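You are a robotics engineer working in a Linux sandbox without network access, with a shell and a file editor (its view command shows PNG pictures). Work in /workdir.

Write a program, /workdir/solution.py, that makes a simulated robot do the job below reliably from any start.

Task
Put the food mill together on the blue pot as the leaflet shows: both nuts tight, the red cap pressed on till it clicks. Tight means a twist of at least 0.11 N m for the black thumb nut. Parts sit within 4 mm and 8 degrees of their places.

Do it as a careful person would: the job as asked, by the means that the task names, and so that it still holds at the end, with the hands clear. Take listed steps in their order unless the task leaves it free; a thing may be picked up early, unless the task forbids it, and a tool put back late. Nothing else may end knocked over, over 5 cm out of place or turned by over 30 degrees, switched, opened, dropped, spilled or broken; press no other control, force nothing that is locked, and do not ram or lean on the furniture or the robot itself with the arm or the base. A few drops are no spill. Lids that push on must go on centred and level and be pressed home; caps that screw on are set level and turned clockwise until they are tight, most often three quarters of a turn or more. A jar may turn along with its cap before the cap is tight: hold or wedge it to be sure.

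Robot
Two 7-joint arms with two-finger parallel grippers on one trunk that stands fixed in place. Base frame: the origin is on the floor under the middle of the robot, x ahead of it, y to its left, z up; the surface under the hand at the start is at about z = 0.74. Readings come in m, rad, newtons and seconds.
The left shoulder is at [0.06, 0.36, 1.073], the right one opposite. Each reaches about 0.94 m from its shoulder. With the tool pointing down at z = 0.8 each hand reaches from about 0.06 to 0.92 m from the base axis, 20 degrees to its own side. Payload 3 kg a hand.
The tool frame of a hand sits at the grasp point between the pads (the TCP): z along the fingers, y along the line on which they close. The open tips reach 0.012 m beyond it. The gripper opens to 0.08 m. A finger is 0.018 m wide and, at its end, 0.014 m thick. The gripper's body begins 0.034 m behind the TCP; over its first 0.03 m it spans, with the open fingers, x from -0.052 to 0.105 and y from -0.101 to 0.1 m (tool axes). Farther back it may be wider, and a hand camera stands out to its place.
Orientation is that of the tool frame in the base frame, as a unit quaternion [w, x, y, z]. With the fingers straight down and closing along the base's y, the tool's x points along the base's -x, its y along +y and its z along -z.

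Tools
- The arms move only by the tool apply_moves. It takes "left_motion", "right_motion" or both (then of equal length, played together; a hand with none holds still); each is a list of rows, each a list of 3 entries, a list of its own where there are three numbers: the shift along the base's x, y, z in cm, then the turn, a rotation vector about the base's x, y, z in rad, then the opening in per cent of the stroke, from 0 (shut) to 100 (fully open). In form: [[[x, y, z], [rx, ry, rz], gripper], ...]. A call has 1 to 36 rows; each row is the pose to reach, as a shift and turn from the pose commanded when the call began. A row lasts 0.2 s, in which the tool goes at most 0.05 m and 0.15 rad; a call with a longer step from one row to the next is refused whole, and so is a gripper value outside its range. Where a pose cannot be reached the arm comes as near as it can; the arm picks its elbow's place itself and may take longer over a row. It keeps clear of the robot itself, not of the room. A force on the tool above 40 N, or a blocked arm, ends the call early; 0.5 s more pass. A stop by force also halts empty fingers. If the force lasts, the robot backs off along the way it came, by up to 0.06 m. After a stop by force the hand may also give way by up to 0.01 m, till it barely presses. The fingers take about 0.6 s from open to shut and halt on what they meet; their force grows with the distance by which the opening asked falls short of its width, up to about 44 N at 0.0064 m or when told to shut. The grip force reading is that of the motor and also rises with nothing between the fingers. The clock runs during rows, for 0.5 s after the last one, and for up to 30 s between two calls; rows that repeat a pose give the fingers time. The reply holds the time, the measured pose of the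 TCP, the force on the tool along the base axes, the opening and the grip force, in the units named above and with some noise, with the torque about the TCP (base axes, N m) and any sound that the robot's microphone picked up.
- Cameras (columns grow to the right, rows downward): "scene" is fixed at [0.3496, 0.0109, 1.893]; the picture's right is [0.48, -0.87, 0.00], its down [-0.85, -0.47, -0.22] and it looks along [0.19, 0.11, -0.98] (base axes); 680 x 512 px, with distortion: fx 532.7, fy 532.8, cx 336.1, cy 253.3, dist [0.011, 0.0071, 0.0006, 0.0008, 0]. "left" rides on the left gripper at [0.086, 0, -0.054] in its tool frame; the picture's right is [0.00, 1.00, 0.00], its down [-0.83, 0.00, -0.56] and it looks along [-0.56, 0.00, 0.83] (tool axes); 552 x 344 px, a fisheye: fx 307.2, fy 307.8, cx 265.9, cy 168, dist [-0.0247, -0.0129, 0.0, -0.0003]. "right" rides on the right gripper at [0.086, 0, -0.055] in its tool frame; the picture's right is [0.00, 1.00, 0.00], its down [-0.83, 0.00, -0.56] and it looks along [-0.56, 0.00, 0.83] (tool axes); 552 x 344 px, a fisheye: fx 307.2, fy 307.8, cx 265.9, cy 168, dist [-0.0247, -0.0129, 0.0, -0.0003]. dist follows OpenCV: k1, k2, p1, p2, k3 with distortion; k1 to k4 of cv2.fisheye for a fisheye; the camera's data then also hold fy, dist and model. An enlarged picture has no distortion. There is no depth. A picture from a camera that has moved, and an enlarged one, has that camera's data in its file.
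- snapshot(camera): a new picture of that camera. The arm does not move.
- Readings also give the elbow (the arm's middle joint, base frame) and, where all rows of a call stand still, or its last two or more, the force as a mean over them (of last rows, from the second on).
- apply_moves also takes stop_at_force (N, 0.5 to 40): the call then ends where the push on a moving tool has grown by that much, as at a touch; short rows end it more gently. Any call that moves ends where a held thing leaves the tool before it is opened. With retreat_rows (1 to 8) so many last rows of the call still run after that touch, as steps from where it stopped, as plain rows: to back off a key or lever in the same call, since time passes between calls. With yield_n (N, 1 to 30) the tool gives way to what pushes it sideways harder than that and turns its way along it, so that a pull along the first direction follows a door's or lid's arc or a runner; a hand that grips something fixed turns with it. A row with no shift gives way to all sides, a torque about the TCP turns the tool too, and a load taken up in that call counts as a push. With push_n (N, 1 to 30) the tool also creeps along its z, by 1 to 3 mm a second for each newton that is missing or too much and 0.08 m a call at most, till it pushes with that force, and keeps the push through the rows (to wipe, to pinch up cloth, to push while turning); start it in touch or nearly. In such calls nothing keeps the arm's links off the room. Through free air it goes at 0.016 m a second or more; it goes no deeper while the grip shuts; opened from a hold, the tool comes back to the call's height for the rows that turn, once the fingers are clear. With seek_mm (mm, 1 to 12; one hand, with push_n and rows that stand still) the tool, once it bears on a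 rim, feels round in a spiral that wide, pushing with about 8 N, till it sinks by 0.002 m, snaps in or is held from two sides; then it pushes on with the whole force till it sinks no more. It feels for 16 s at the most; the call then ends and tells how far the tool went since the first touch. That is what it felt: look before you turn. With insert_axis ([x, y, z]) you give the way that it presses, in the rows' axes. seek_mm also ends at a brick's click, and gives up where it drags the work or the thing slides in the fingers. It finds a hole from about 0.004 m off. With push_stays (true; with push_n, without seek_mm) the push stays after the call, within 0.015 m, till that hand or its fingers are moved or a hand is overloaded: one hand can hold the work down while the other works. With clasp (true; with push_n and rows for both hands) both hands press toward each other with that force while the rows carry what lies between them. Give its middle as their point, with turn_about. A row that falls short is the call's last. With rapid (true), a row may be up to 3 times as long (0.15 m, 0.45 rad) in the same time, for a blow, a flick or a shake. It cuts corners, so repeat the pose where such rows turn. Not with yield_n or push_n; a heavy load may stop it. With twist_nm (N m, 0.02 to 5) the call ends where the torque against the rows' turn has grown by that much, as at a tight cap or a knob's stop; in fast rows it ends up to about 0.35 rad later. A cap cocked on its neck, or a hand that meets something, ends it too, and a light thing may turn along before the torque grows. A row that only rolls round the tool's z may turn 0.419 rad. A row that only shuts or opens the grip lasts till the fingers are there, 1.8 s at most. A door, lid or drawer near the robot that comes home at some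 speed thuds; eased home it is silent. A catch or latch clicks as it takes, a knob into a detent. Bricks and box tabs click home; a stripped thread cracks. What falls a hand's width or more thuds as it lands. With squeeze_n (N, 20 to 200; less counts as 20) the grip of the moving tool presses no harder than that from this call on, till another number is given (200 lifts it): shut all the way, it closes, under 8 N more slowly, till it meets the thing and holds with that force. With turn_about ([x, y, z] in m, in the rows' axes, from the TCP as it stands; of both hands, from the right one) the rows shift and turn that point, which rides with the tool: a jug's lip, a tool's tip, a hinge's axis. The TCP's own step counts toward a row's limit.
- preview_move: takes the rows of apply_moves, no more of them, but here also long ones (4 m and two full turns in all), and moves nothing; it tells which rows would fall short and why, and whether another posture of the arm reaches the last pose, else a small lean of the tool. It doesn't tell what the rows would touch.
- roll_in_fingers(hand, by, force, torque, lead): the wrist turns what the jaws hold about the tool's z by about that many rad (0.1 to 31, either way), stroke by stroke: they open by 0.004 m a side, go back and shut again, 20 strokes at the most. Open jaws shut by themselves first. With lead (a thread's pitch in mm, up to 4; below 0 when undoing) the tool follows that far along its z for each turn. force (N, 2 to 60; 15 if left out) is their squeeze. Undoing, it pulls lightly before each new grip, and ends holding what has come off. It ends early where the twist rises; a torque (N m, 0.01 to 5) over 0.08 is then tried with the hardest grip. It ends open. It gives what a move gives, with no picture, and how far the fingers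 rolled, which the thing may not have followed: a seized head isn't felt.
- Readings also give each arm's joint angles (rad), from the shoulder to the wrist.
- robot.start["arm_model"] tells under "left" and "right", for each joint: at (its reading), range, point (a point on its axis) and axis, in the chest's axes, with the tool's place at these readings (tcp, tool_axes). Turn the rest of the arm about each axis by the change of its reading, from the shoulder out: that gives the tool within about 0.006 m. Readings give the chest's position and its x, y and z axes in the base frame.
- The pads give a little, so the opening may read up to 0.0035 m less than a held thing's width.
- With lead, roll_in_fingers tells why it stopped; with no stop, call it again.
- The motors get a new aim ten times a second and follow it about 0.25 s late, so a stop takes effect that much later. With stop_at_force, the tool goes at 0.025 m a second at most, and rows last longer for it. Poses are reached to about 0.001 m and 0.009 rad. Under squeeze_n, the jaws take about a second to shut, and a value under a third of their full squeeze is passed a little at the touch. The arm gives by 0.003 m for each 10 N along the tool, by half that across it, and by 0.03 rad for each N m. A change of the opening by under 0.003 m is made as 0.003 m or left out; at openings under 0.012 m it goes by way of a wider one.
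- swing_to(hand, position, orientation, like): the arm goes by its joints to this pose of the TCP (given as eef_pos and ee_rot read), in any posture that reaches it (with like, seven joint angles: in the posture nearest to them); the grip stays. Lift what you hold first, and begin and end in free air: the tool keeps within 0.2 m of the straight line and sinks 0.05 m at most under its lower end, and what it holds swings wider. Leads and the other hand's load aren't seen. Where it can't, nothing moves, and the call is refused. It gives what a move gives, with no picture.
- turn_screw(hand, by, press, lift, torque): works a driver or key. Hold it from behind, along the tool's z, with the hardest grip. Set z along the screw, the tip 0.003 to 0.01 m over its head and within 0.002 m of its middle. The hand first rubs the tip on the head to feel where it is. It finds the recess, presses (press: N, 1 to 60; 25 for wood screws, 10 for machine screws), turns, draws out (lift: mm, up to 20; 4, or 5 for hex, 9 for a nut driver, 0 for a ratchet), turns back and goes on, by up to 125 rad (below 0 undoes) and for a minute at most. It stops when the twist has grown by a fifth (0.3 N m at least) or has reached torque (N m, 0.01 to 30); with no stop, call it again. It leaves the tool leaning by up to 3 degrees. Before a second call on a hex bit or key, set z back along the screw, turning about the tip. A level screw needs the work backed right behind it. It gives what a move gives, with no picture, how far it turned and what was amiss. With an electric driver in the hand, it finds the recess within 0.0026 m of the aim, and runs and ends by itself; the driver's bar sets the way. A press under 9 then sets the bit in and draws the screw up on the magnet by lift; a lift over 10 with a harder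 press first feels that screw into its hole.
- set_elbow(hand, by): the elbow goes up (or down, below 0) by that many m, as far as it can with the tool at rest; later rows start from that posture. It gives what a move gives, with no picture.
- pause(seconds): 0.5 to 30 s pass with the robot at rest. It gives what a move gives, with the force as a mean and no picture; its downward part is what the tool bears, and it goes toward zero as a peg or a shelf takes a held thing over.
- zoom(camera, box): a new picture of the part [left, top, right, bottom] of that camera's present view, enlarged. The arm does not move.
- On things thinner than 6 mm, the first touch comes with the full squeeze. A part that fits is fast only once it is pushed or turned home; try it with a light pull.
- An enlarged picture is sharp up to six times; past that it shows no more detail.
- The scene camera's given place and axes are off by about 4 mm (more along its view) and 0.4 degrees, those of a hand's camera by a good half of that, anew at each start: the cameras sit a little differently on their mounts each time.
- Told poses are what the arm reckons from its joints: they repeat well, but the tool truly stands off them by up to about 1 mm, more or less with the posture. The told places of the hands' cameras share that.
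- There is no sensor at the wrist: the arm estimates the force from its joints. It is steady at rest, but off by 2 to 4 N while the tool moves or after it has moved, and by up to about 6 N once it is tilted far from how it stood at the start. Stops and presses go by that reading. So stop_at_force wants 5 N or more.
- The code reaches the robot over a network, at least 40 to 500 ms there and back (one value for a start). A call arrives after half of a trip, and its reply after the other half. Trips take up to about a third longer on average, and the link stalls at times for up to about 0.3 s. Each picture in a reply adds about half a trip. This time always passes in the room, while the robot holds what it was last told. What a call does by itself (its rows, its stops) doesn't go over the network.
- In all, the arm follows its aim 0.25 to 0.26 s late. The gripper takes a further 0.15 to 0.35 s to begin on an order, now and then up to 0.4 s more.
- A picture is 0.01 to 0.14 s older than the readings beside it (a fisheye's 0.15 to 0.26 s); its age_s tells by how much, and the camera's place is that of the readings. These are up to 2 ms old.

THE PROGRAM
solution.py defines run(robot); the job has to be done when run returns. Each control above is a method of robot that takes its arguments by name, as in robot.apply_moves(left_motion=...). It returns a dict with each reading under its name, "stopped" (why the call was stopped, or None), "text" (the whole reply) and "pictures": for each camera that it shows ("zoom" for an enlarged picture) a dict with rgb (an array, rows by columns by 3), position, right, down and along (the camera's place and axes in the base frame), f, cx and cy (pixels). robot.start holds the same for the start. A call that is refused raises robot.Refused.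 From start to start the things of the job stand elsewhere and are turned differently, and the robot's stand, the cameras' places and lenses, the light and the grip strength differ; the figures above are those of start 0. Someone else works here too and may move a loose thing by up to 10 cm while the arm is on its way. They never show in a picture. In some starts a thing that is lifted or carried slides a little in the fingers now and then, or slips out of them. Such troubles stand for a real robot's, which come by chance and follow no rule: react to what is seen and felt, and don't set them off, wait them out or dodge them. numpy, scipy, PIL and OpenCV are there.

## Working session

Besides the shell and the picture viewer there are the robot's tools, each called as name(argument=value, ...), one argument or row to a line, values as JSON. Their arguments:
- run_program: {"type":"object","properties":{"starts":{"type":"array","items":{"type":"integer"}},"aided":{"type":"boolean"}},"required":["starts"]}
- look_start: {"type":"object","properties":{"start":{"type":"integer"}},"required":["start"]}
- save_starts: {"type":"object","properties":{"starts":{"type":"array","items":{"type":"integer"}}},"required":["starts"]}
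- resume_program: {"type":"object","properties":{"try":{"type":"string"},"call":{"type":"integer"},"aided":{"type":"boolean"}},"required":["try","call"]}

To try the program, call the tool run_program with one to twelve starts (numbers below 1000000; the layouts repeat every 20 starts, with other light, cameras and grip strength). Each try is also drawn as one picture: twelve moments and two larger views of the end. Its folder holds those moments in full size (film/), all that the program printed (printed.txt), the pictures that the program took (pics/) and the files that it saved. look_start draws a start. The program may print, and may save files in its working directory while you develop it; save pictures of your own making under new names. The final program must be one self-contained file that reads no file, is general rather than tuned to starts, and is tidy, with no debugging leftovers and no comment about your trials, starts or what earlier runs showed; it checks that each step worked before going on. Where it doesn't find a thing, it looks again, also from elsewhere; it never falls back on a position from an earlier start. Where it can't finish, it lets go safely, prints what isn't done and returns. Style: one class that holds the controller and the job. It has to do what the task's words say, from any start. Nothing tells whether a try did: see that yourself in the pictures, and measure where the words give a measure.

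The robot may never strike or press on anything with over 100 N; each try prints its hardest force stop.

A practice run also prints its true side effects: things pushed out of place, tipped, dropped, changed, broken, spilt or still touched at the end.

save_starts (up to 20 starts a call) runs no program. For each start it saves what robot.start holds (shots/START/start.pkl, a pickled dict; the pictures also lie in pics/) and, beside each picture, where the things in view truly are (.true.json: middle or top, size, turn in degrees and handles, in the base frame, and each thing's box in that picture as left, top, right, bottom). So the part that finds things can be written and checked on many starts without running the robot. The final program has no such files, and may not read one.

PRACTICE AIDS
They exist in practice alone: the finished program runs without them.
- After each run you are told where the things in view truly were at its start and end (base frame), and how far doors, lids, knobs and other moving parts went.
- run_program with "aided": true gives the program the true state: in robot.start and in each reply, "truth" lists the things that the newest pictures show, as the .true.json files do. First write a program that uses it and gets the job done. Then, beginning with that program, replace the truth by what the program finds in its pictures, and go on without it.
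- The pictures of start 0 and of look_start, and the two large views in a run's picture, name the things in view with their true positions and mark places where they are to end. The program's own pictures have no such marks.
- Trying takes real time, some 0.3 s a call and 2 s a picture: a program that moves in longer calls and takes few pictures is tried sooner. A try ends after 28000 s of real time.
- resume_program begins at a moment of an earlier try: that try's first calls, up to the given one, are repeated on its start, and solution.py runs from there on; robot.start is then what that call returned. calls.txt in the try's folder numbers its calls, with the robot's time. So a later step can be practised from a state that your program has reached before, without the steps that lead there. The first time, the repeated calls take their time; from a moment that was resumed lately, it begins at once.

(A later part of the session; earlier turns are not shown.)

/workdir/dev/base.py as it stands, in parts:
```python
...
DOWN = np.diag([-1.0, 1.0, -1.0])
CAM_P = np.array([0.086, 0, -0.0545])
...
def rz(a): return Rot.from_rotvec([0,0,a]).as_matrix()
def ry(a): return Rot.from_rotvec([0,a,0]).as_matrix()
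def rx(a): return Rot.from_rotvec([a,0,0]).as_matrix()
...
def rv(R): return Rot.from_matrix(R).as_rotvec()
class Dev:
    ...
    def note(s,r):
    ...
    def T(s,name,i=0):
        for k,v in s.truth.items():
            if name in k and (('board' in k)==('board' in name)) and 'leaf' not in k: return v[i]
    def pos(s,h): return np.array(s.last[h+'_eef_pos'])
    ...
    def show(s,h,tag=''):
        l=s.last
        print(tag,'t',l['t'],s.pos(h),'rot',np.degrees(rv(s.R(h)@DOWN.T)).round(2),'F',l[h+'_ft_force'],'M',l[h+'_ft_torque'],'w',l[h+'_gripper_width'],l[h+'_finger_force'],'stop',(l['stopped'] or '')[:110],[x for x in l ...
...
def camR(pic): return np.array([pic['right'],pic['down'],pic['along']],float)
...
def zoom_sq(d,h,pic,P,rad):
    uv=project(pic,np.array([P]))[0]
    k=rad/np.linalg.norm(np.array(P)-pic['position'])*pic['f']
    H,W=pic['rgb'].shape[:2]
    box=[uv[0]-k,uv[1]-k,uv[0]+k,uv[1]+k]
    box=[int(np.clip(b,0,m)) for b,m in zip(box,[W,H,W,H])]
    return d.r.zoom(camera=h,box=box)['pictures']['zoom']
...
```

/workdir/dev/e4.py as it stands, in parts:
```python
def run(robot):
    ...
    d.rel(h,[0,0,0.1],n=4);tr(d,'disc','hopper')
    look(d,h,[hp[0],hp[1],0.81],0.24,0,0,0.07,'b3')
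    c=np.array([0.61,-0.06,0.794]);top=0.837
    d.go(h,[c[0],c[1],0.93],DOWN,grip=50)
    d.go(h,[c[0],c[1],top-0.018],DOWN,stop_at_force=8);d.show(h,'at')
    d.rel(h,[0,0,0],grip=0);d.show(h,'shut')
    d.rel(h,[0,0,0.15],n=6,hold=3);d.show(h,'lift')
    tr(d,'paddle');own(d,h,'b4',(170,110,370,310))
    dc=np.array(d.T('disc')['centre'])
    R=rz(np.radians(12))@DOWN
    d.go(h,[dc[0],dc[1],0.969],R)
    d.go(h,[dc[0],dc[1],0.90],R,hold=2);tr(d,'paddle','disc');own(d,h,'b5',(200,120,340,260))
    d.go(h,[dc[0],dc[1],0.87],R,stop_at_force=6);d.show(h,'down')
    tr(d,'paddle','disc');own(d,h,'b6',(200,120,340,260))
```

```bash
cd /workdir; mkdir -p src
cat > dev/coll.py <<'EOF'
SH={'left':np.array([0.06,0.36]),'right':np.array([0.06,-0.36])}
SIDE={'left':1,'right':-1}
def wrap(a): return (a+np.pi)%(2*np.pi)-np.pi
def split(R):
    z=R[:,2]; ax=np.cross([0,0,-1.],z); s=np.linalg.norm(ax)
    t=ax/s*np.arctan2(s,-z[2]) if s>1e-9 else np.zeros(3)
    M=Rot.from_rotvec(-t).as_matrix()@R@DOWN.T
    return t,np.arctan2(M[1,0],M[0,0])
def branch(h,p,yaw):
    v=p[:2]-SH[h]; mid=np.arctan2(v[1],v[0])-SIDE[h]*np.pi/4
    return mid+wrap(yaw-mid)
class Dev2(Dev):
    def __init__(s,robot):
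        super().__init__(robot); s.aim={h:(s.pos(h),s.R(h)) for h in SH}; s.out={}
        s.lens={h:robot.start['pictures'][h] for h in SH}
        s.mount={h:(s.R(h).T@(np.array(s.lens[h]['position'])-s.pos(h)),camR(s.lens[h])@s.R(h)) for h in SH}
    def mv(s,h,p,R,grip=None,hold=2,**kw):
        if grip is not None: s.grip[h]=grip
        p=np.array(p,float);p0,R0=s.aim[h];t0,y0=split(R0);t1,y1=split(R);y0=branch(h,p0,y0);y1=branch(h,p,y1)
        n=max(1,int(np.ceil(max(np.linalg.norm(p-p0)/0.045,np.hypot(y1-y0,np.linalg.norm(t1-t0))/0.135))))
        way=[(p0+(p-p0)*k/n,Rot.from_rotvec(t0+(t1-t0)*k/n).as_matrix()@rz(y0+(y1-y0)*k/n)@DOWN) for k in range(1,n+1)]
        way+=[way[-1]]*hold
        while way:
            part,way=way[:21],way[21:]
            a,A=s.aim[h]
            r=s.note(s.r.apply_moves(**{h+'_motion':[[((q-a)*100).tolist(),rv(Q@A.T).tolist(),s.grip[h]] for q,Q in part]},**kw))
            s.aim[h]=part[-1]
            if r['stopped'] or np.linalg.norm(s.pos(h)-part[-1][0])>0.008:
                s.aim[h]=(s.pos(h),s.R(h)); s.show(h,'short'); return r
        return r
    def tag(s,h,pic,name):
        pic=dict(pic); pic['tcp']=(s.pos(h),s.R(h)); pic['width']=s.last[h+'_gripper_width']; pic['hand']=h
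        pic['rgb']=cv2.imencode('.png',pic['rgb'])[1]; s.out[name]=pic
    def snap(s,h,name):
        r=s.note(s.r.snapshot(camera=h)); s.tag(h,r['pictures'][h],name)
    def zm(s,h,P,rad,name):
        p,R=s.pos(h),s.R(h); m,M=s.mount[h]; C=M@R.T
        pic=dict(s.lens[h],position=p+R@m,right=C[0],down=C[1],along=C[2])
        s.tag(h,zoom_sq(s,h,pic,P,rad),name)
def run(robot):
    d=Dev2(robot);t0=time.time()
    PARK={'left':[0.36,0.62,1.05],'right':[0.36,-0.56,1.05]}
    d.mv('right',PARK['right'],DOWN,hold=0)
    for h,ys in (('left',[(0,0.12),(1,0.12),(1,0.34),(0,0.34),(0,0.56),(1,0.56)]),('right',[(0,-0.32),(1,-0.32),(1,-0.1),(0,-0.1)])):
        for i,(row,y) in enumerate(ys):
            R=ry(np.radians(22))@DOWN
            d.mv(h,np.array([[0.38,0.57][row],y,1.12])-R@CAM_P,R,hold=1); d.snap(h,f'survey_{h}_{i}')
            if i in (1,2):
                for k in (-1,1): d.zm(h,d.pos(h)+d.R(h)@[0,k*0.047,0],0.022,f'finger_{h}_{i}_{k}')
        d.mv(h,d.pos(h),d.R(h),grip=10,hold=3); d.zm(h,d.pos(h),0.026,f'finger_{h}_shut')
        d.mv(h,PARK[h],DOWN,grip=100,hold=0)
    print('survey',time.time()-t0,d.last['t'])
    things=[t for v in d.truth.values() for t in v if 'board' not in t['name'] and 'leaflet' not in t['name']]
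    for h in ('right','left'):
        for k,t in enumerate(things):
            c=np.array(t['centre'])
            if (h=='right')!=(c[1]<-0.1 or np.linalg.norm(c[:2]-SH['left'])>0.76): continue
            n=t['name'].split()[-1]; rad=max(t['size'])/2+0.02; az=np.arctan2(*(c[:2]-SH[h])[::-1])
            big=rad>0.08
            for j,(dy,hh) in enumerate([(-0.6,0.2 if big else 0.14),(0.6,0.2 if big else 0.14)]+([] if big else [(0.6,t['size'][2]/2+0.04)])):
                q=c+[0,0,hh]
                if j==0: d.mv(h,d.pos(h)*[1,1,0]+[0,0,max(d.pos(h)[2],0.9)],d.R(h),hold=0)
                d.mv(h,q,rz(az+dy)@DOWN); d.zm(h,c,rad,f'{n}{k}_{j}')
        d.mv(h,d.pos(h)*[1,1,0]+[0,0,1.0],d.R(h),hold=0); d.mv(h,PARK[h],DOWN,hold=0)
    d.out['things']=things; d.out['truth']=d.truth
    pickle.dump(d.out,open('data.pkl','wb')); print('all',time.time()-t0,d.last['t'])
EOF
cat dev/base.py dev/coll.py > solution.py
```

```text
(no output)
```

run_program(
  starts=[0,6,9],
  aided=true,
)

```text
start 0: the program ran to its end; ended at 159 s after 103 calls; force stops 0; side effects: none; picture: runs/011_start0/film.png
truly, at the start (base frame, m): blue enamel pot middle [0.603, 0.143, 0.78], turned 178.0 degrees; mill hopper middle [0.636, 0.442, 0.788], turned 72.0 degrees; sieve disc middle [0.608, -0.299, 0.754], turned -3.0 degrees; mill paddle middle [0.61, 0.016, 0.786], turned -84.0 degrees; spacer sleeve middle [0.449, 0.217, 0.754], turned 34.0 degrees; cross bar middle [0.396, 0.274, 0.744], turned -88.0 degrees; mill crank middle [0.564, -0.165, 0.771], turned 103.0 degrees; black thumb nut middle [0.601, -0.408, 0.748], turned -14.0 degrees; black thumb nut middle [0.499, -0.093, 0.756], turned 73.0 degrees; red spindle cap middle [0.458, -0.013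, 0.757], turned -59.0 degrees; hopper board middle [0.591, 0.406, 0.744], turned -89.0 degrees; paddle board middle [0.59, -0.142, 0.752], turned -89.0 degrees
truly, at the end (base frame, m): blue enamel pot middle [0.603, 0.143, 0.78], turned 178.0 degrees; mill hopper middle [0.636, 0.442, 0.788], turned 72.0 degrees; sieve disc middle [0.608, -0.299, 0.754], turned -3.0 degrees; mill paddle middle [0.61, 0.016, 0.786], turned -84.0 degrees; spacer sleeve middle [0.449, 0.217, 0.754], turned 34.0 degrees; cross bar middle [0.396, 0.274, 0.744], turned -88.0 degrees; mill crank middle [0.564, -0.165, 0.771], turned 103.0 degrees; black thumb nut middle [0.601, -0.408, 0.748], turned -14.0 degrees; black thumb nut middle [0.499, -0.093, 0.756], turned 73.0 degrees; red spindle cap middle [0.458, -0.013, 0.757], turned -59.0 degrees; hopper board middle [0.591, 0.406, 0.744], turned -89.0 degrees
survey 56.1241717338562 44.5
all 190.59225821495056 158.5

start 6: the program crashed; ended at 78 s after 63 calls; force stops 0; side effects: none; picture: runs/011_start6/film.png
truly, at the start (base frame, m): blue enamel pot middle [0.565, 0.16, 0.78], turned -27.0 degrees; mill hopper middle [0.53, 0.447, 0.788], turned -115.0 degrees; sieve disc middle [0.607, -0.229, 0.757], turned 152.0 degrees; mill paddle middle [0.56, -0.06, 0.794], turned -90.0 degrees; spacer sleeve middle [0.327, 0.142, 0.754], turned -40.0 degrees; cross bar middle [0.344, 0.496, 0.752], turned 100.0 degrees; mill crank middle [0.439, -0.111, 0.771], turned -175.0 degrees; black thumb nut middle [0.308, -0.198, 0.752], turned -87.0 degrees; black thumb nut middle [0.653, -0.058, 0.748], turned 29.0 degrees; red spindle cap middle [0.569, -0.334, 0.749], turned 51.0 degrees; hopper board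 middle [0.478, 0.472, 0.744], turned -92.0 degrees; paddle board middle [0.48, -0.125, 0.752], turned -90.0 degrees; food mill leaflet middle [0.832, 0.17, 0.873], turned -76.0 degrees
truly, at the end (base frame, m): blue enamel pot middle [0.565, 0.16, 0.78], turned -27.0 degrees; mill hopper middle [0.53, 0.447, 0.788], turned -115.0 degrees; sieve disc middle [0.607, -0.229, 0.757], turned 152.0 degrees; mill paddle middle [0.56, -0.06, 0.794], turned -90.0 degrees; spacer sleeve middle [0.327, 0.142, 0.754], turned -40.0 degrees; cross bar middle [0.344, 0.496, 0.752], turned 100.0 degrees; mill crank middle [0.439, -0.111, 0.771], turned -175.0 degrees; black thumb nut middle [0.308, -0.198, 0.752], turned -87.0 degrees; black thumb nut middle [0.653, -0.058, 0.748], turned 29.0 degrees; red spindle cap middle [0.569, -0.334, 0.749], turned 51.0 degrees; paddle board middle [0.48, -0.125, 0.752], turned -90.0 degrees; hopper board middle [0.478, 0.472, 0.744], turned -92.0 degrees; fresh pasta sheet middle [0.955, -0.19, 0.768], its own corners [[0.889, -0.095, 0.766], [0.889, -0.285, 0.766], [1.019, -0.282, 0.767], [1.019, -0.098, 0.767]], 100% lying open; pasta board middle [0.955, -0.19, 0.754], turned -90.0 degrees
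survey 53.5709969997406 38.1
Traceback (most recent call last):
  File "solution.py", line 174, in run
    n=t['name'].split()[-1]; rad=max(t['size'])/2+0.02; az=np.arctan2(*(c[:2]-SH[h])[::-1])
                                     ~^^^^^^^^
KeyError: 'size'

start 9: the program ran to its end; ended at 125 s after 103 calls; force stops 0; side effects: none; picture: runs/011_start9/film.png
truly, at the start (base frame, m): blue enamel pot middle [0.663, 0.233, 0.78], turned -69.0 degrees; mill hopper middle [0.642, 0.589, 0.788], turned -9.0 degrees; sieve disc middle [0.696, -0.198, 0.755], turned 99.0 degrees; mill paddle middle [0.77, 0.072, 0.789], turned -1.0 degrees; spacer sleeve middle [0.564, -0.135, 0.762], turned -108.0 degrees; cross bar middle [0.586, 0.4, 0.749], turned -171.0 degrees; mill crank middle [0.606, -0.025, 0.771], turned 69.0 degrees; black thumb nut middle [0.5, -0.04, 0.756], turned 41.0 degrees; black thumb nut middle [0.526, 0.171, 0.748], turned -66.0 degrees; red spindle cap middle [0.488, -0.102, 0.757], turned -36.0 degrees; paddle board middle [0.641, -0.041, 0.752], turned -96.0 degrees
truly, at the end (base frame, m): blue enamel pot middle [0.663, 0.233, 0.78], turned -69.0 degrees; mill hopper middle [0.642, 0.589, 0.788], turned -9.0 degrees; sieve disc middle [0.696, -0.198, 0.755], turned 99.0 degrees; mill paddle middle [0.77, 0.072, 0.789], turned -1.0 degrees; spacer sleeve middle [0.564, -0.135, 0.762], turned -108.0 degrees; cross bar middle [0.586, 0.4, 0.749], turned -171.0 degrees; mill crank middle [0.606, -0.025, 0.771], turned 69.0 degrees; black thumb nut middle [0.5, -0.04, 0.756], turned 41.0 degrees; black thumb nut middle [0.526, 0.171, 0.748], turned -66.0 degrees; red spindle cap middle [0.488, -0.102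, 0.757], turned -36.0 degrees; hopper board middle [0.648, 0.552, 0.744], turned -86.0 degrees
survey 49.35624575614929 33.5
short t 47.1 [0.7597 0.0372 0.9257] rot [0.11 0.   3.32] F [-0.8, 0.0, 2.2] M [0.19, -0.1, -0.02] w 0.0799 0.1 stop  ['right hand out of reach, approached as far as the arm can: row 7 (row 7: the arm is stretched; short by 0.036 m and 0.105 rad)']
short t 48.0 [0.7592 0.0386 0.9255] rot [0.   0.   7.11] F [-1.2, 1.6, 0.9] M [-0.1, -0.15, -0.02] w 0.0799 0.1 stop  ['right hand out of reach, approached as far as the arm can: row 1 (row 1: the arm is stretched; short by 0.003 m and 0.052 rad)']
short t 49.2 [0.7587 0.0406 0.9216] rot [ 0.11 -0.11 11.25] F [0.9, 0.4, 0.2] M [0.02, 0.02, 0.11] w 0.0799 0.1 stop  ['right hand out of reach, approached as far as the arm can: row 1 (row 1: the arm is stretched; short by 0.004 m and 0.052 rad)']
all 168.80094981193542 125.0
```

```bash
cd /workdir; ls runs; du -sh runs; df -h . | tail -1
```

```text
002_start0
003_start0
004_start13
005_start4
006_start4
007_start4
008_start4
009_start4
010_start4
011_start0
011_start6
011_start9
232M	runs
/dev/vda        252G  1.7G   80G   2% /
```

```bash
cd /workdir; sed -i "s/and 'leaflet' not in t\['name'\]\]/and 'leaflet' not in t['name'] and 'pasta' not in t['name']]/; s/np.linalg.norm(c\[:2\]-SH\['left'\])>0.76)/np.linalg.norm(c[:2]-SH['left'])>max(0.76,np.linalg.norm(c[:2]-SH['right'])))/; s/^                q=c+\[0,0,hh\]/                q=c+[0,0,hh]; v=c[:2]-SH[h]; q[:2]-=v*max(0,1-0.77\/np.linalg.norm(v))/" dev/coll.py; cat dev/base.py dev/coll.py > solution.py
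cat > dev/data.py <<'EOF'
import pickle,glob,cv2,numpy as np
def load(s):
    f=sorted(glob.glob(f'/workdir/runs/*_start{s}/data.pkl'))[-1]
    D=pickle.load(open(f,'rb'))
    for k,p in D.items():
        if isinstance(p,dict) and 'rgb' in p: p['rgb']=cv2.imdecode(p['rgb'],1)
    return D
def starts(): return sorted({int(f.split('_start')[1].split('/')[0]) for f in glob.glob('/workdir/runs/*_start*/data.pkl')})
def sheet(ims,cols,out='/workdir/pics/m1.png',scale=1):
    h=max(i.shape[0] for i in ims);w=max(i.shape[1] for i in ims);rows=-(-len(ims)//cols)
    M=np.zeros((rows*h,cols*w,3),np.uint8)
    for k,i in enumerate(ims):
        if i.ndim==2: i=np.dstack([i]*3)
        M[k//cols*h:k//cols*h+i.shape[0],k%cols*w:k%cols*w+i.shape[1]]=i
    if scale!=1: M=cv2.resize(M,None,fx=scale,fy=scale,interpolation=cv2.INTER_AREA)
    cv2.imwrite(out,M[...,::-1])
EOF
cd dev; python3 - <<'EOF'
from data import *
D=load(9)
sheet([D[k]['rgb'][::-1,::-1] for k in ['survey_left_0','survey_left_5','survey_right_0','survey_right_2']],2,'/workdir/pics/m2.png')
sheet([D[k]['rgb'] for k in ['finger_left_1_-1','finger_left_1_1','finger_left_shut']],3)
print({k:v for k,v in D['finger_left_1_1'].items() if k!='rgb'})
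EOF
```

```text
{'position': array([0.5703, 0.121 , 1.1204]), 'right': array([ 0.0023,  1.    , -0.0012]), 'down': array([ 0.9768, -0.002 ,  0.2141]), 'along': array([ 0.2141, -0.0017, -0.9768]), 'f': 865.8, 'cx': -209.9, 'cy': -147.0, 'age_s': 0.208, 'tcp': (array([0.6287, 0.1205, 1.0368]), array([[-9.27828673e-01,  1.96316565e-03, -3.73001474e-01],
       [ 1.96316565e-03,  9.99998001e-01,  3.79838569e-04],
       [ 3.73001474e-01, -3.79838569e-04, -9.27830672e-01]])), 'width': 0.0799, 'hand': 'left'}
```

View /workdir/pics/m1.png

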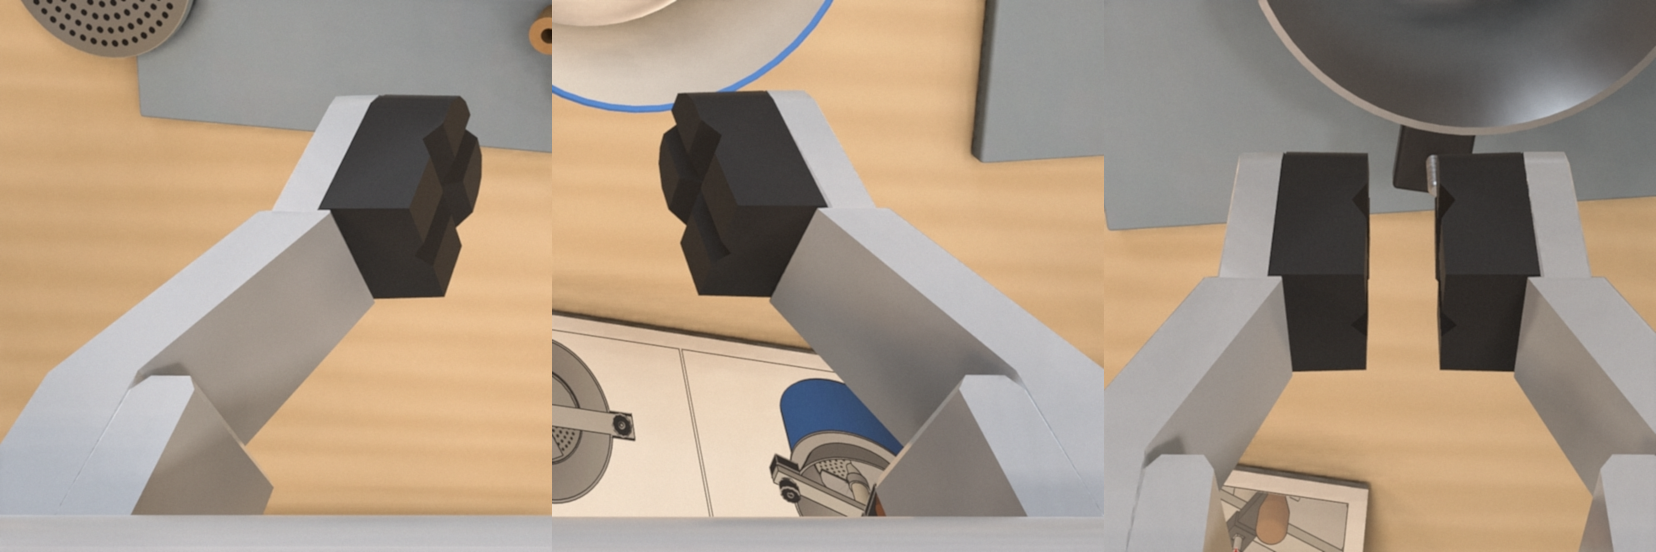

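View /workdir/pics/m2.png

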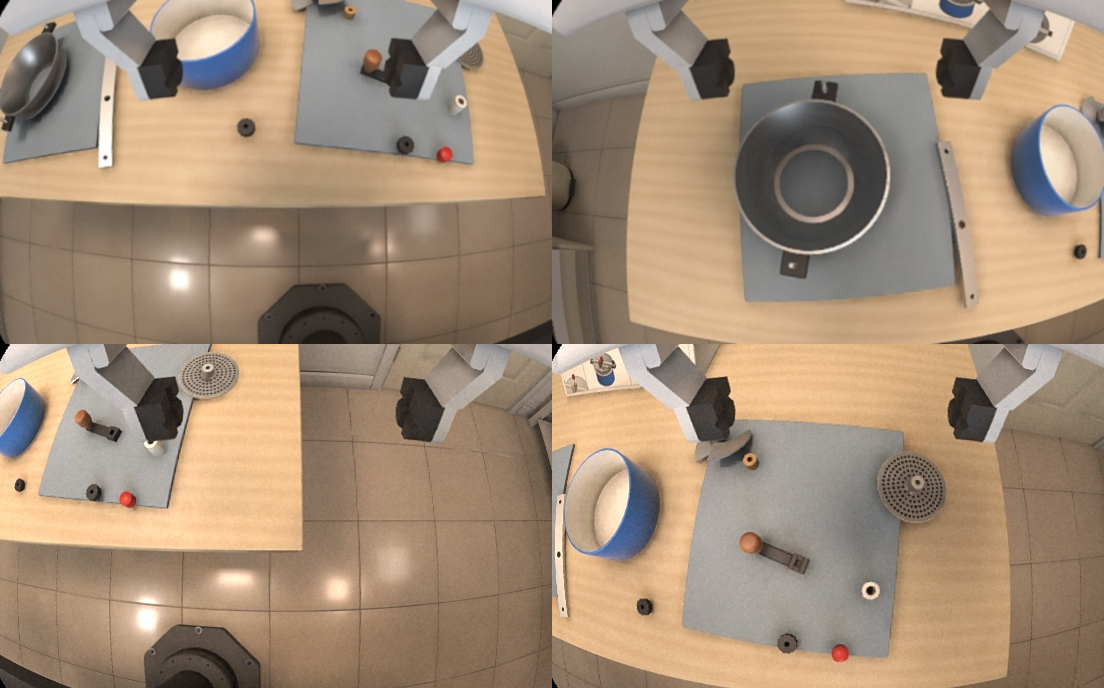

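```bash
cd /workdir; python3 - <<'EOF'
s=open('dev/coll.py').read()
s=s.replace("(('left',[(0,0.12),(1,0.12),(1,0.34),(0,0.34),(0,0.56),(1,0.56)]),('right',[(0,-0.32),(1,-0.32),(1,-0.1),(0,-0.1)]))",
"(('left',[(0,0.12),(1,0.12),(2,0.12),(2,0.34),(1,0.34),(0,0.34),(0,0.56),(1,0.56),(2,0.56)]),('right',[(0,-0.30),(1,-0.30),(2,-0.30),(2,-0.1),(1,-0.1),(0,-0.1)]))")
s=s.replace("R=ry(np.radians(22))@DOWN","R=ry(np.radians([22,22,10][row]))@DOWN").replace("[0.38,0.57][row]","[0.40,0.55,0.64][row]")
s=s.replace("if i in (1,2):","if i in (1,):")
s=s.replace("    d.out['things']=things;","""    c=np.array(d.T('disc')['centre'])
    for h in SH:
        if np.linalg.norm(c[:2]-SH[h])>0.66: continue
        az=np.arctan2(*(c[:2]-SH[h])[::-1])
        d.mv(h,c+[0,0,0.25],DOWN,hold=0); j=0
        for hh in (0.2,0.1):
            for y in ((-1.5,-0.5,0.5,1.5) if hh>0.15 else (1.5,0.5,-0.5,-1.5)):
                d.mv(h,c+[0,0,hh],rz(az+y)@DOWN); d.zm(h,c,0.06,f'cal_{h}_{j}'); j+=1
        for a,b in ((0.4,0),(-0.35,0),(0,0.4),(0,-0.4)):
            R=rz(az)@ry(a)@rx(b)@DOWN
            d.mv(h,c-R[:,2]*0.13,R); d.zm(h,c,0.06,f'cal_{h}_{j}'); j+=1
        d.mv(h,c+[0,0,0.25],DOWN,hold=0); d.mv(h,PARK[h],DOWN,hold=0)
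    d.out['things']=things;""")
open('dev/coll.py','w').write(s)
EOF
cat dev/base.py dev/coll.py > solution.py
```

```text
(no output)
```

run_program(
  starts=[6,12,32,11,7,14,16,3],
  aided=true,
)

```text
start 6: the program ran to its end; ended at 192 s after 136 calls; force stops 0; side effects: none; picture: runs/012_start6/film.png
truly, at the start (base frame, m): blue enamel pot middle [0.565, 0.16, 0.78], turned -27.0 degrees; mill hopper middle [0.53, 0.447, 0.788], turned -115.0 degrees; sieve disc middle [0.607, -0.229, 0.757], turned 152.0 degrees; mill paddle middle [0.56, -0.06, 0.794], turned -90.0 degrees; spacer sleeve middle [0.327, 0.142, 0.754], turned -40.0 degrees; cross bar middle [0.344, 0.496, 0.752], turned 100.0 degrees; mill crank middle [0.439, -0.111, 0.771], turned -175.0 degrees; black thumb nut middle [0.308, -0.198, 0.752], turned -87.0 degrees; black thumb nut middle [0.653, -0.058, 0.748], turned 29.0 degrees; red spindle cap middle [0.569, -0.334, 0.749], turned 51.0 degrees; hopper board middle [0.478, 0.472, 0.744], turned -92.0 degrees; paddle board middle [0.48, -0.125, 0.752], turned -90.0 degrees; food mill leaflet middle [0.832, 0.17, 0.873], turned -76.0 degrees
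truly, at the end (base frame, m): blue enamel pot middle [0.565, 0.16, 0.78], turned -27.0 degrees; mill hopper middle [0.53, 0.447, 0.788], turned -115.0 degrees; sieve disc middle [0.607, -0.229, 0.757], turned 152.0 degrees; mill paddle middle [0.56, -0.06, 0.794], turned -90.0 degrees; spacer sleeve middle [0.327, 0.142, 0.754], turned -40.0 degrees; cross bar middle [0.344, 0.496, 0.752], turned 100.0 degrees; mill crank middle [0.439, -0.111, 0.771], turned -175.0 degrees; black thumb nut middle [0.308, -0.198, 0.752], turned -87.0 degrees; black thumb nut middle [0.653, -0.058, 0.748], turned 29.0 degrees; red spindle cap middle [0.569, -0.334, 0.749], turned 51.0 degrees; hopper board middle [0.478, 0.472, 0.744], turned -92.0 degrees
survey 63.37583684921265 43.8
all 211.3611650466919 191.7

start 12: the program ran to its end; ended at 249 s after 163 calls; force stops 0; side effects: none; picture: runs/012_start12/film.png
truly, at the start (base frame, m): blue enamel pot middle [0.575, 0.252, 0.78], turned 17.0 degrees; mill hopper middle [0.632, 0.482, 0.788], turned -3.0 degrees; sieve disc middle [0.459, -0.105, 0.757], turned 155.0 degrees; mill paddle middle [0.685, 0.094, 0.784], turned 86.0 degrees; spacer sleeve middle [0.776, -0.183, 0.754], turned -178.0 degrees; cross bar middle [0.487, 0.644, 0.752], turned -103.0 degrees; mill crank middle [0.565, -0.028, 0.771], turned -115.0 degrees; black thumb nut middle [0.433, 0.148, 0.748], turned -50.0 degrees; black thumb nut middle [0.733, 0.157, 0.748], turned -16.0 degrees; red spindle cap middle [0.446, -0.292, 0.749], turned 155.0 degrees; paddle board middle [0.58, -0.075, 0.752], turned -90.0 degrees; hopper board middle [0.585, 0.527, 0.744], turned -101.0 degrees; food mill leaflet middle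 [0.905, 0.281, 0.873], turned -80.0 degrees
truly, at the end (base frame, m): blue enamel pot middle [0.575, 0.252, 0.78], turned 17.0 degrees; mill hopper middle [0.632, 0.482, 0.788], turned -3.0 degrees; sieve disc middle [0.459, -0.105, 0.757], turned 155.0 degrees; mill paddle middle [0.685, 0.094, 0.784], turned 86.0 degrees; spacer sleeve middle [0.776, -0.183, 0.754], turned -178.0 degrees; cross bar middle [0.487, 0.644, 0.752], turned -103.0 degrees; mill crank middle [0.565, -0.028, 0.771], turned -115.0 degrees; black thumb nut middle [0.433, 0.148, 0.748], turned -50.0 degrees; black thumb nut middle [0.733, 0.157, 0.748], turned -16.0 degrees; red spindle cap middle [0.446, -0.292, 0.749], turned 155.0 degrees; hopper board middle [0.585, 0.527, 0.744], turned -101.0 degrees
survey 68.55258560180664 50.2
all 258.93482851982117 248.9

start 32: the program ran to its end; ended at 254 s after 163 calls; force stops 0; side effects: none; picture: runs/012_start32/film.png
truly, at the start (base frame, m): blue enamel pot middle [0.575, 0.253, 0.78], turned 17.0 degrees; mill hopper middle [0.632, 0.483, 0.788], turned -3.0 degrees; sieve disc middle [0.459, -0.105, 0.757], turned 155.0 degrees; mill paddle middle [0.685, 0.094, 0.784], turned 86.0 degrees; spacer sleeve middle [0.776, -0.183, 0.754], turned -178.0 degrees; cross bar middle [0.487, 0.644, 0.752], turned -103.0 degrees; mill crank middle [0.565, -0.028, 0.771], turned -115.0 degrees; black thumb nut middle [0.433, 0.148, 0.748], turned -50.0 degrees; black thumb nut middle [0.733, 0.158, 0.748], turned -16.0 degrees; red spindle cap middle [0.446, -0.292, 0.749], turned 155.0 degrees; paddle board middle [0.58, -0.075, 0.752], turned -90.0 degrees; hopper board middle [0.584, 0.528, 0.744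], turned -101.0 degrees
truly, at the end (base frame, m): blue enamel pot middle [0.575, 0.253, 0.78], turned 17.0 degrees; mill hopper middle [0.632, 0.483, 0.788], turned -3.0 degrees; sieve disc middle [0.459, -0.105, 0.757], turned 155.0 degrees; mill paddle middle [0.685, 0.094, 0.784], turned 86.0 degrees; spacer sleeve middle [0.776, -0.183, 0.754], turned -178.0 degrees; cross bar middle [0.487, 0.644, 0.752], turned -103.0 degrees; mill crank middle [0.565, -0.028, 0.771], turned -115.0 degrees; black thumb nut middle [0.433, 0.148, 0.748], turned -50.0 degrees; black thumb nut middle [0.733, 0.158, 0.748], turned -16.0 degrees; red spindle cap middle [0.446, -0.292, 0.749], turned 155.0 degrees; hopper board middle [0.584, 0.528, 0.744], turned -101.0 degrees
survey 72.77202486991882 51.4
all 285.7855167388916 254.2

start 11: the program ran to its end; ended at 148 s after 109 calls; force stops 0; side effects: none; picture: runs/012_start11/film.png
truly, at the start (base frame, m): blue enamel pot middle [0.749, 0.263, 0.78], turned -141.0 degrees; mill hopper middle [0.699, 0.545, 0.788], turned -89.0 degrees; sieve disc middle [0.79, -0.262, 0.754], turned -26.0 degrees; mill paddle middle [0.811, 0.051, 0.787], turned -60.0 degrees; spacer sleeve middle [0.702, 0.119, 0.754], turned -56.0 degrees; cross bar middle [0.557, 0.517, 0.752], turned 82.0 degrees; mill crank middle [0.704, -0.098, 0.771], turned 93.0 degrees; black thumb nut middle [0.587, 0.06, 0.752], turned 179.0 degrees; black thumb nut middle [0.534, 0.142, 0.748], turned 46.0 degrees; red spindle cap middle [0.616, -0.21, 0.757], turned -157.0 degrees; paddle board middle [0.714, -0.098, 0.752], turned -93.0 degrees; hopper board middle [0.654, 0.544, 0.744], turned -89.0 degrees
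truly, at the end (base frame, m): blue enamel pot middle [0.749, 0.263, 0.78], turned -141.0 degrees; mill hopper middle [0.699, 0.545, 0.788], turned -89.0 degrees; sieve disc middle [0.79, -0.262, 0.754], turned -26.0 degrees; mill paddle middle [0.811, 0.051, 0.787], turned -60.0 degrees; spacer sleeve middle [0.702, 0.119, 0.754], turned -56.0 degrees; cross bar middle [0.557, 0.517, 0.752], turned 82.0 degrees; mill crank middle [0.704, -0.098, 0.771], turned 93.0 degrees; black thumb nut middle [0.587, 0.06, 0.752], turned 179.0 degrees; black thumb nut middle [0.534, 0.142, 0.748], turned 46.0 degrees; red spindle cap middle [0.616, -0.21, 0.757], turned -157.0 degrees; hopper board middle [0.654, 0.544, 0.744], turned -89.0 degrees
survey 67.21989846229553 46.1
all 165.9462432861328 148.2

start 7: the program ran to its end; ended at 172 s after 136 calls; force stops 0; side effects: none; picture: runs/012_start7/film.png
truly, at the start (base frame, m): blue enamel pot middle [0.524, 0.163, 0.78], turned 64.0 degrees; mill hopper middle [0.525, 0.434, 0.788], turned 69.0 degrees; sieve disc middle [0.557, -0.228, 0.757], turned -144.0 degrees; mill paddle middle [0.351, -0.3, 0.782], turned 69.0 degrees; spacer sleeve middle [0.369, -0.194, 0.762], turned 149.0 degrees; cross bar middle [0.335, 0.246, 0.749], turned -85.0 degrees; mill crank middle [0.479, -0.117, 0.771], turned 155.0 degrees; black thumb nut middle [0.387, 0.098, 0.748], turned -86.0 degrees; black thumb nut middle [0.525, -0.007, 0.756], turned -63.0 degrees; red spindle cap middle [0.305, -0.083, 0.757], turned -132.0 degrees; paddle board middle [0.453, -0.129, 0.752], turned -88.0 degrees; food mill leaflet middle [0.856, 0.19, 0.873], turned -84.0 degrees; hopper board middle [0.468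, 0.466, 0.744], turned -87.0 degrees
truly, at the end (base frame, m): blue enamel pot middle [0.524, 0.163, 0.78], turned 64.0 degrees; mill hopper middle [0.525, 0.434, 0.788], turned 69.0 degrees; sieve disc middle [0.557, -0.228, 0.757], turned -144.0 degrees; mill paddle middle [0.351, -0.3, 0.782], turned 69.0 degrees; spacer sleeve middle [0.369, -0.194, 0.762], turned 149.0 degrees; cross bar middle [0.335, 0.246, 0.749], turned -85.0 degrees; mill crank middle [0.479, -0.117, 0.771], turned 155.0 degrees; black thumb nut middle [0.387, 0.098, 0.748], turned -86.0 degrees; black thumb nut middle [0.525, -0.007, 0.756], turned -63.0 degrees; red spindle cap middle [0.305, -0.083, 0.757], turned -132.0 degrees; hopper board middle [0.468, 0.466, 0.744], turned -87.0 degrees
survey 57.58405065536499 39.1
all 195.3140869140625 171.7

start 14: the program ran to its end; ended at 139 s after 109 calls; force stops 0; side effects: none; picture: runs/012_start14/film.png
truly, at the start (base frame, m): blue enamel pot middle [0.584, 0.187, 0.78], turned 166.0 degrees; mill hopper middle [0.575, 0.472, 0.788], turned 33.0 degrees; sieve disc middle [0.673, -0.085, 0.757], turned -120.0 degrees; mill paddle middle [0.354, -0.172, 0.787], turned 30.0 degrees; spacer sleeve middle [0.811, -0.04, 0.754], turned -35.0 degrees; cross bar middle [0.381, 0.493, 0.751], turned -76.0 degrees; mill crank middle [0.484, -0.091, 0.771], turned -70.0 degrees; black thumb nut middle [0.452, 0.3, 0.748], turned 119.0 degrees; black thumb nut middle [0.358, 0.132, 0.748], turned 24.0 degrees; red spindle cap middle [0.456, -0.191, 0.757], turned 93.0 degrees; paddle board middle [0.53, -0.075, 0.752], turned -90.0 degrees; hopper board middle [0.536, 0.507, 0.744], turned -89.0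 degrees
truly, at the end (base frame, m): blue enamel pot middle [0.584, 0.187, 0.78], turned 166.0 degrees; mill hopper middle [0.575, 0.472, 0.788], turned 33.0 degrees; sieve disc middle [0.673, -0.085, 0.757], turned -120.0 degrees; mill paddle middle [0.354, -0.172, 0.787], turned 30.0 degrees; spacer sleeve middle [0.811, -0.04, 0.754], turned -35.0 degrees; cross bar middle [0.381, 0.493, 0.751], turned -76.0 degrees; mill crank middle [0.484, -0.091, 0.771], turned -70.0 degrees; black thumb nut middle [0.452, 0.3, 0.748], turned 119.0 degrees; black thumb nut middle [0.358, 0.132, 0.748], turned 24.0 degrees; red spindle cap middle [0.456, -0.191, 0.757], turned 93.0 degrees; hopper board middle [0.536, 0.507, 0.744], turned -89.0 degrees
survey 61.80205774307251 40.8
all 154.8893358707428 138.6

start 16: the program ran to its end; ended at 208 s after 136 calls; force stops 0; side effects: none; picture: runs/012_start16/film.png
truly, at the start (base frame, m): blue enamel pot middle [0.56, 0.238, 0.78], turned -101.0 degrees; mill hopper middle [0.588, 0.538, 0.788], turned -89.0 degrees; sieve disc middle [0.686, -0.223, 0.757], turned 177.0 degrees; mill paddle middle [0.518, -0.264, 0.785], turned 102.0 degrees; spacer sleeve middle [0.484, 0.02, 0.762], turned 1.0 degrees; cross bar middle [0.438, 0.264, 0.744], turned 92.0 degrees; mill crank middle [0.508, -0.107, 0.771], turned -24.0 degrees; black thumb nut middle [0.677, 0.089, 0.748], turned 147.0 degrees; black thumb nut middle [0.416, -0.272, 0.748], turned 89.0 degrees; red spindle cap middle [0.471, -0.157, 0.757], turned 89.0 degrees; food mill leaflet middle [0.82, 0.212, 0.873], turned -87.0 degrees; paddle board middle [0.541, -0.095, 0.752], turned -91.0 degrees; hopper board middle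 [0.543, 0.537, 0.744], turned -89.0 degrees
truly, at the end (base frame, m): blue enamel pot middle [0.56, 0.238, 0.78], turned -101.0 degrees; mill hopper middle [0.588, 0.538, 0.788], turned -89.0 degrees; sieve disc middle [0.686, -0.223, 0.757], turned 177.0 degrees; mill paddle middle [0.518, -0.264, 0.785], turned 102.0 degrees; spacer sleeve middle [0.484, 0.02, 0.762], turned 1.0 degrees; cross bar middle [0.438, 0.264, 0.744], turned 92.0 degrees; mill crank middle [0.508, -0.107, 0.771], turned -24.0 degrees; black thumb nut middle [0.677, 0.089, 0.748], turned 147.0 degrees; black thumb nut middle [0.416, -0.272, 0.748], turned 89.0 degrees; red spindle cap middle [0.471, -0.157, 0.757], turned 89.0 degrees; hopper board middle [0.543, 0.537, 0.744], turned -89.0 degrees
survey 64.2512423992157 50.4
all 212.90204167366028 207.6

start 3: the program ran to its end; ended at 184 s after 136 calls; force stops 0; side effects: none; picture: runs/012_start3/film.png
truly, at the start (base frame, m): blue enamel pot middle [0.595, 0.044, 0.78], turned 170.0 degrees; mill hopper middle [0.571, 0.424, 0.788], turned 68.0 degrees; sieve disc middle [0.684, -0.339, 0.756], turned 116.0 degrees; mill paddle middle [0.465, -0.125, 0.791], turned 115.0 degrees; spacer sleeve middle [0.794, -0.176, 0.754], turned -50.0 degrees; cross bar middle [0.4, 0.299, 0.752], turned -82.0 degrees; mill crank middle [0.506, -0.241, 0.771], turned 153.0 degrees; black thumb nut middle [0.566, -0.312, 0.756], turned -36.0 degrees; black thumb nut middle [0.391, 0.035, 0.748], turned -154.0 degrees; red spindle cap middle [0.502, -0.317, 0.757], turned -102.0 degrees; paddle board middle [0.53, -0.225, 0.752], turned -90.0 degrees; food mill leaflet middle [0.892, 0.102, 0.873],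 turned -81.0 degrees; hopper board middle [0.521, 0.381, 0.744], turned -85.0 degrees
truly, at the end (base frame, m): blue enamel pot middle [0.595, 0.044, 0.78], turned 170.0 degrees; mill hopper middle [0.571, 0.424, 0.788], turned 68.0 degrees; sieve disc middle [0.684, -0.339, 0.756], turned 116.0 degrees; mill paddle middle [0.465, -0.125, 0.791], turned 115.0 degrees; spacer sleeve middle [0.794, -0.176, 0.754], turned -50.0 degrees; cross bar middle [0.4, 0.299, 0.752], turned -82.0 degrees; mill crank middle [0.506, -0.241, 0.771], turned 153.0 degrees; black thumb nut middle [0.566, -0.312, 0.756], turned -36.0 degrees; black thumb nut middle [0.391, 0.035, 0.748], turned -154.0 degrees; red spindle cap middle [0.502, -0.317, 0.757], turned -102.0 degrees; hopper board middle [0.521, 0.381, 0.744], turned -85.0 degrees
survey 65.09010815620422 44.7
all 200.62384343147278 184.2
```

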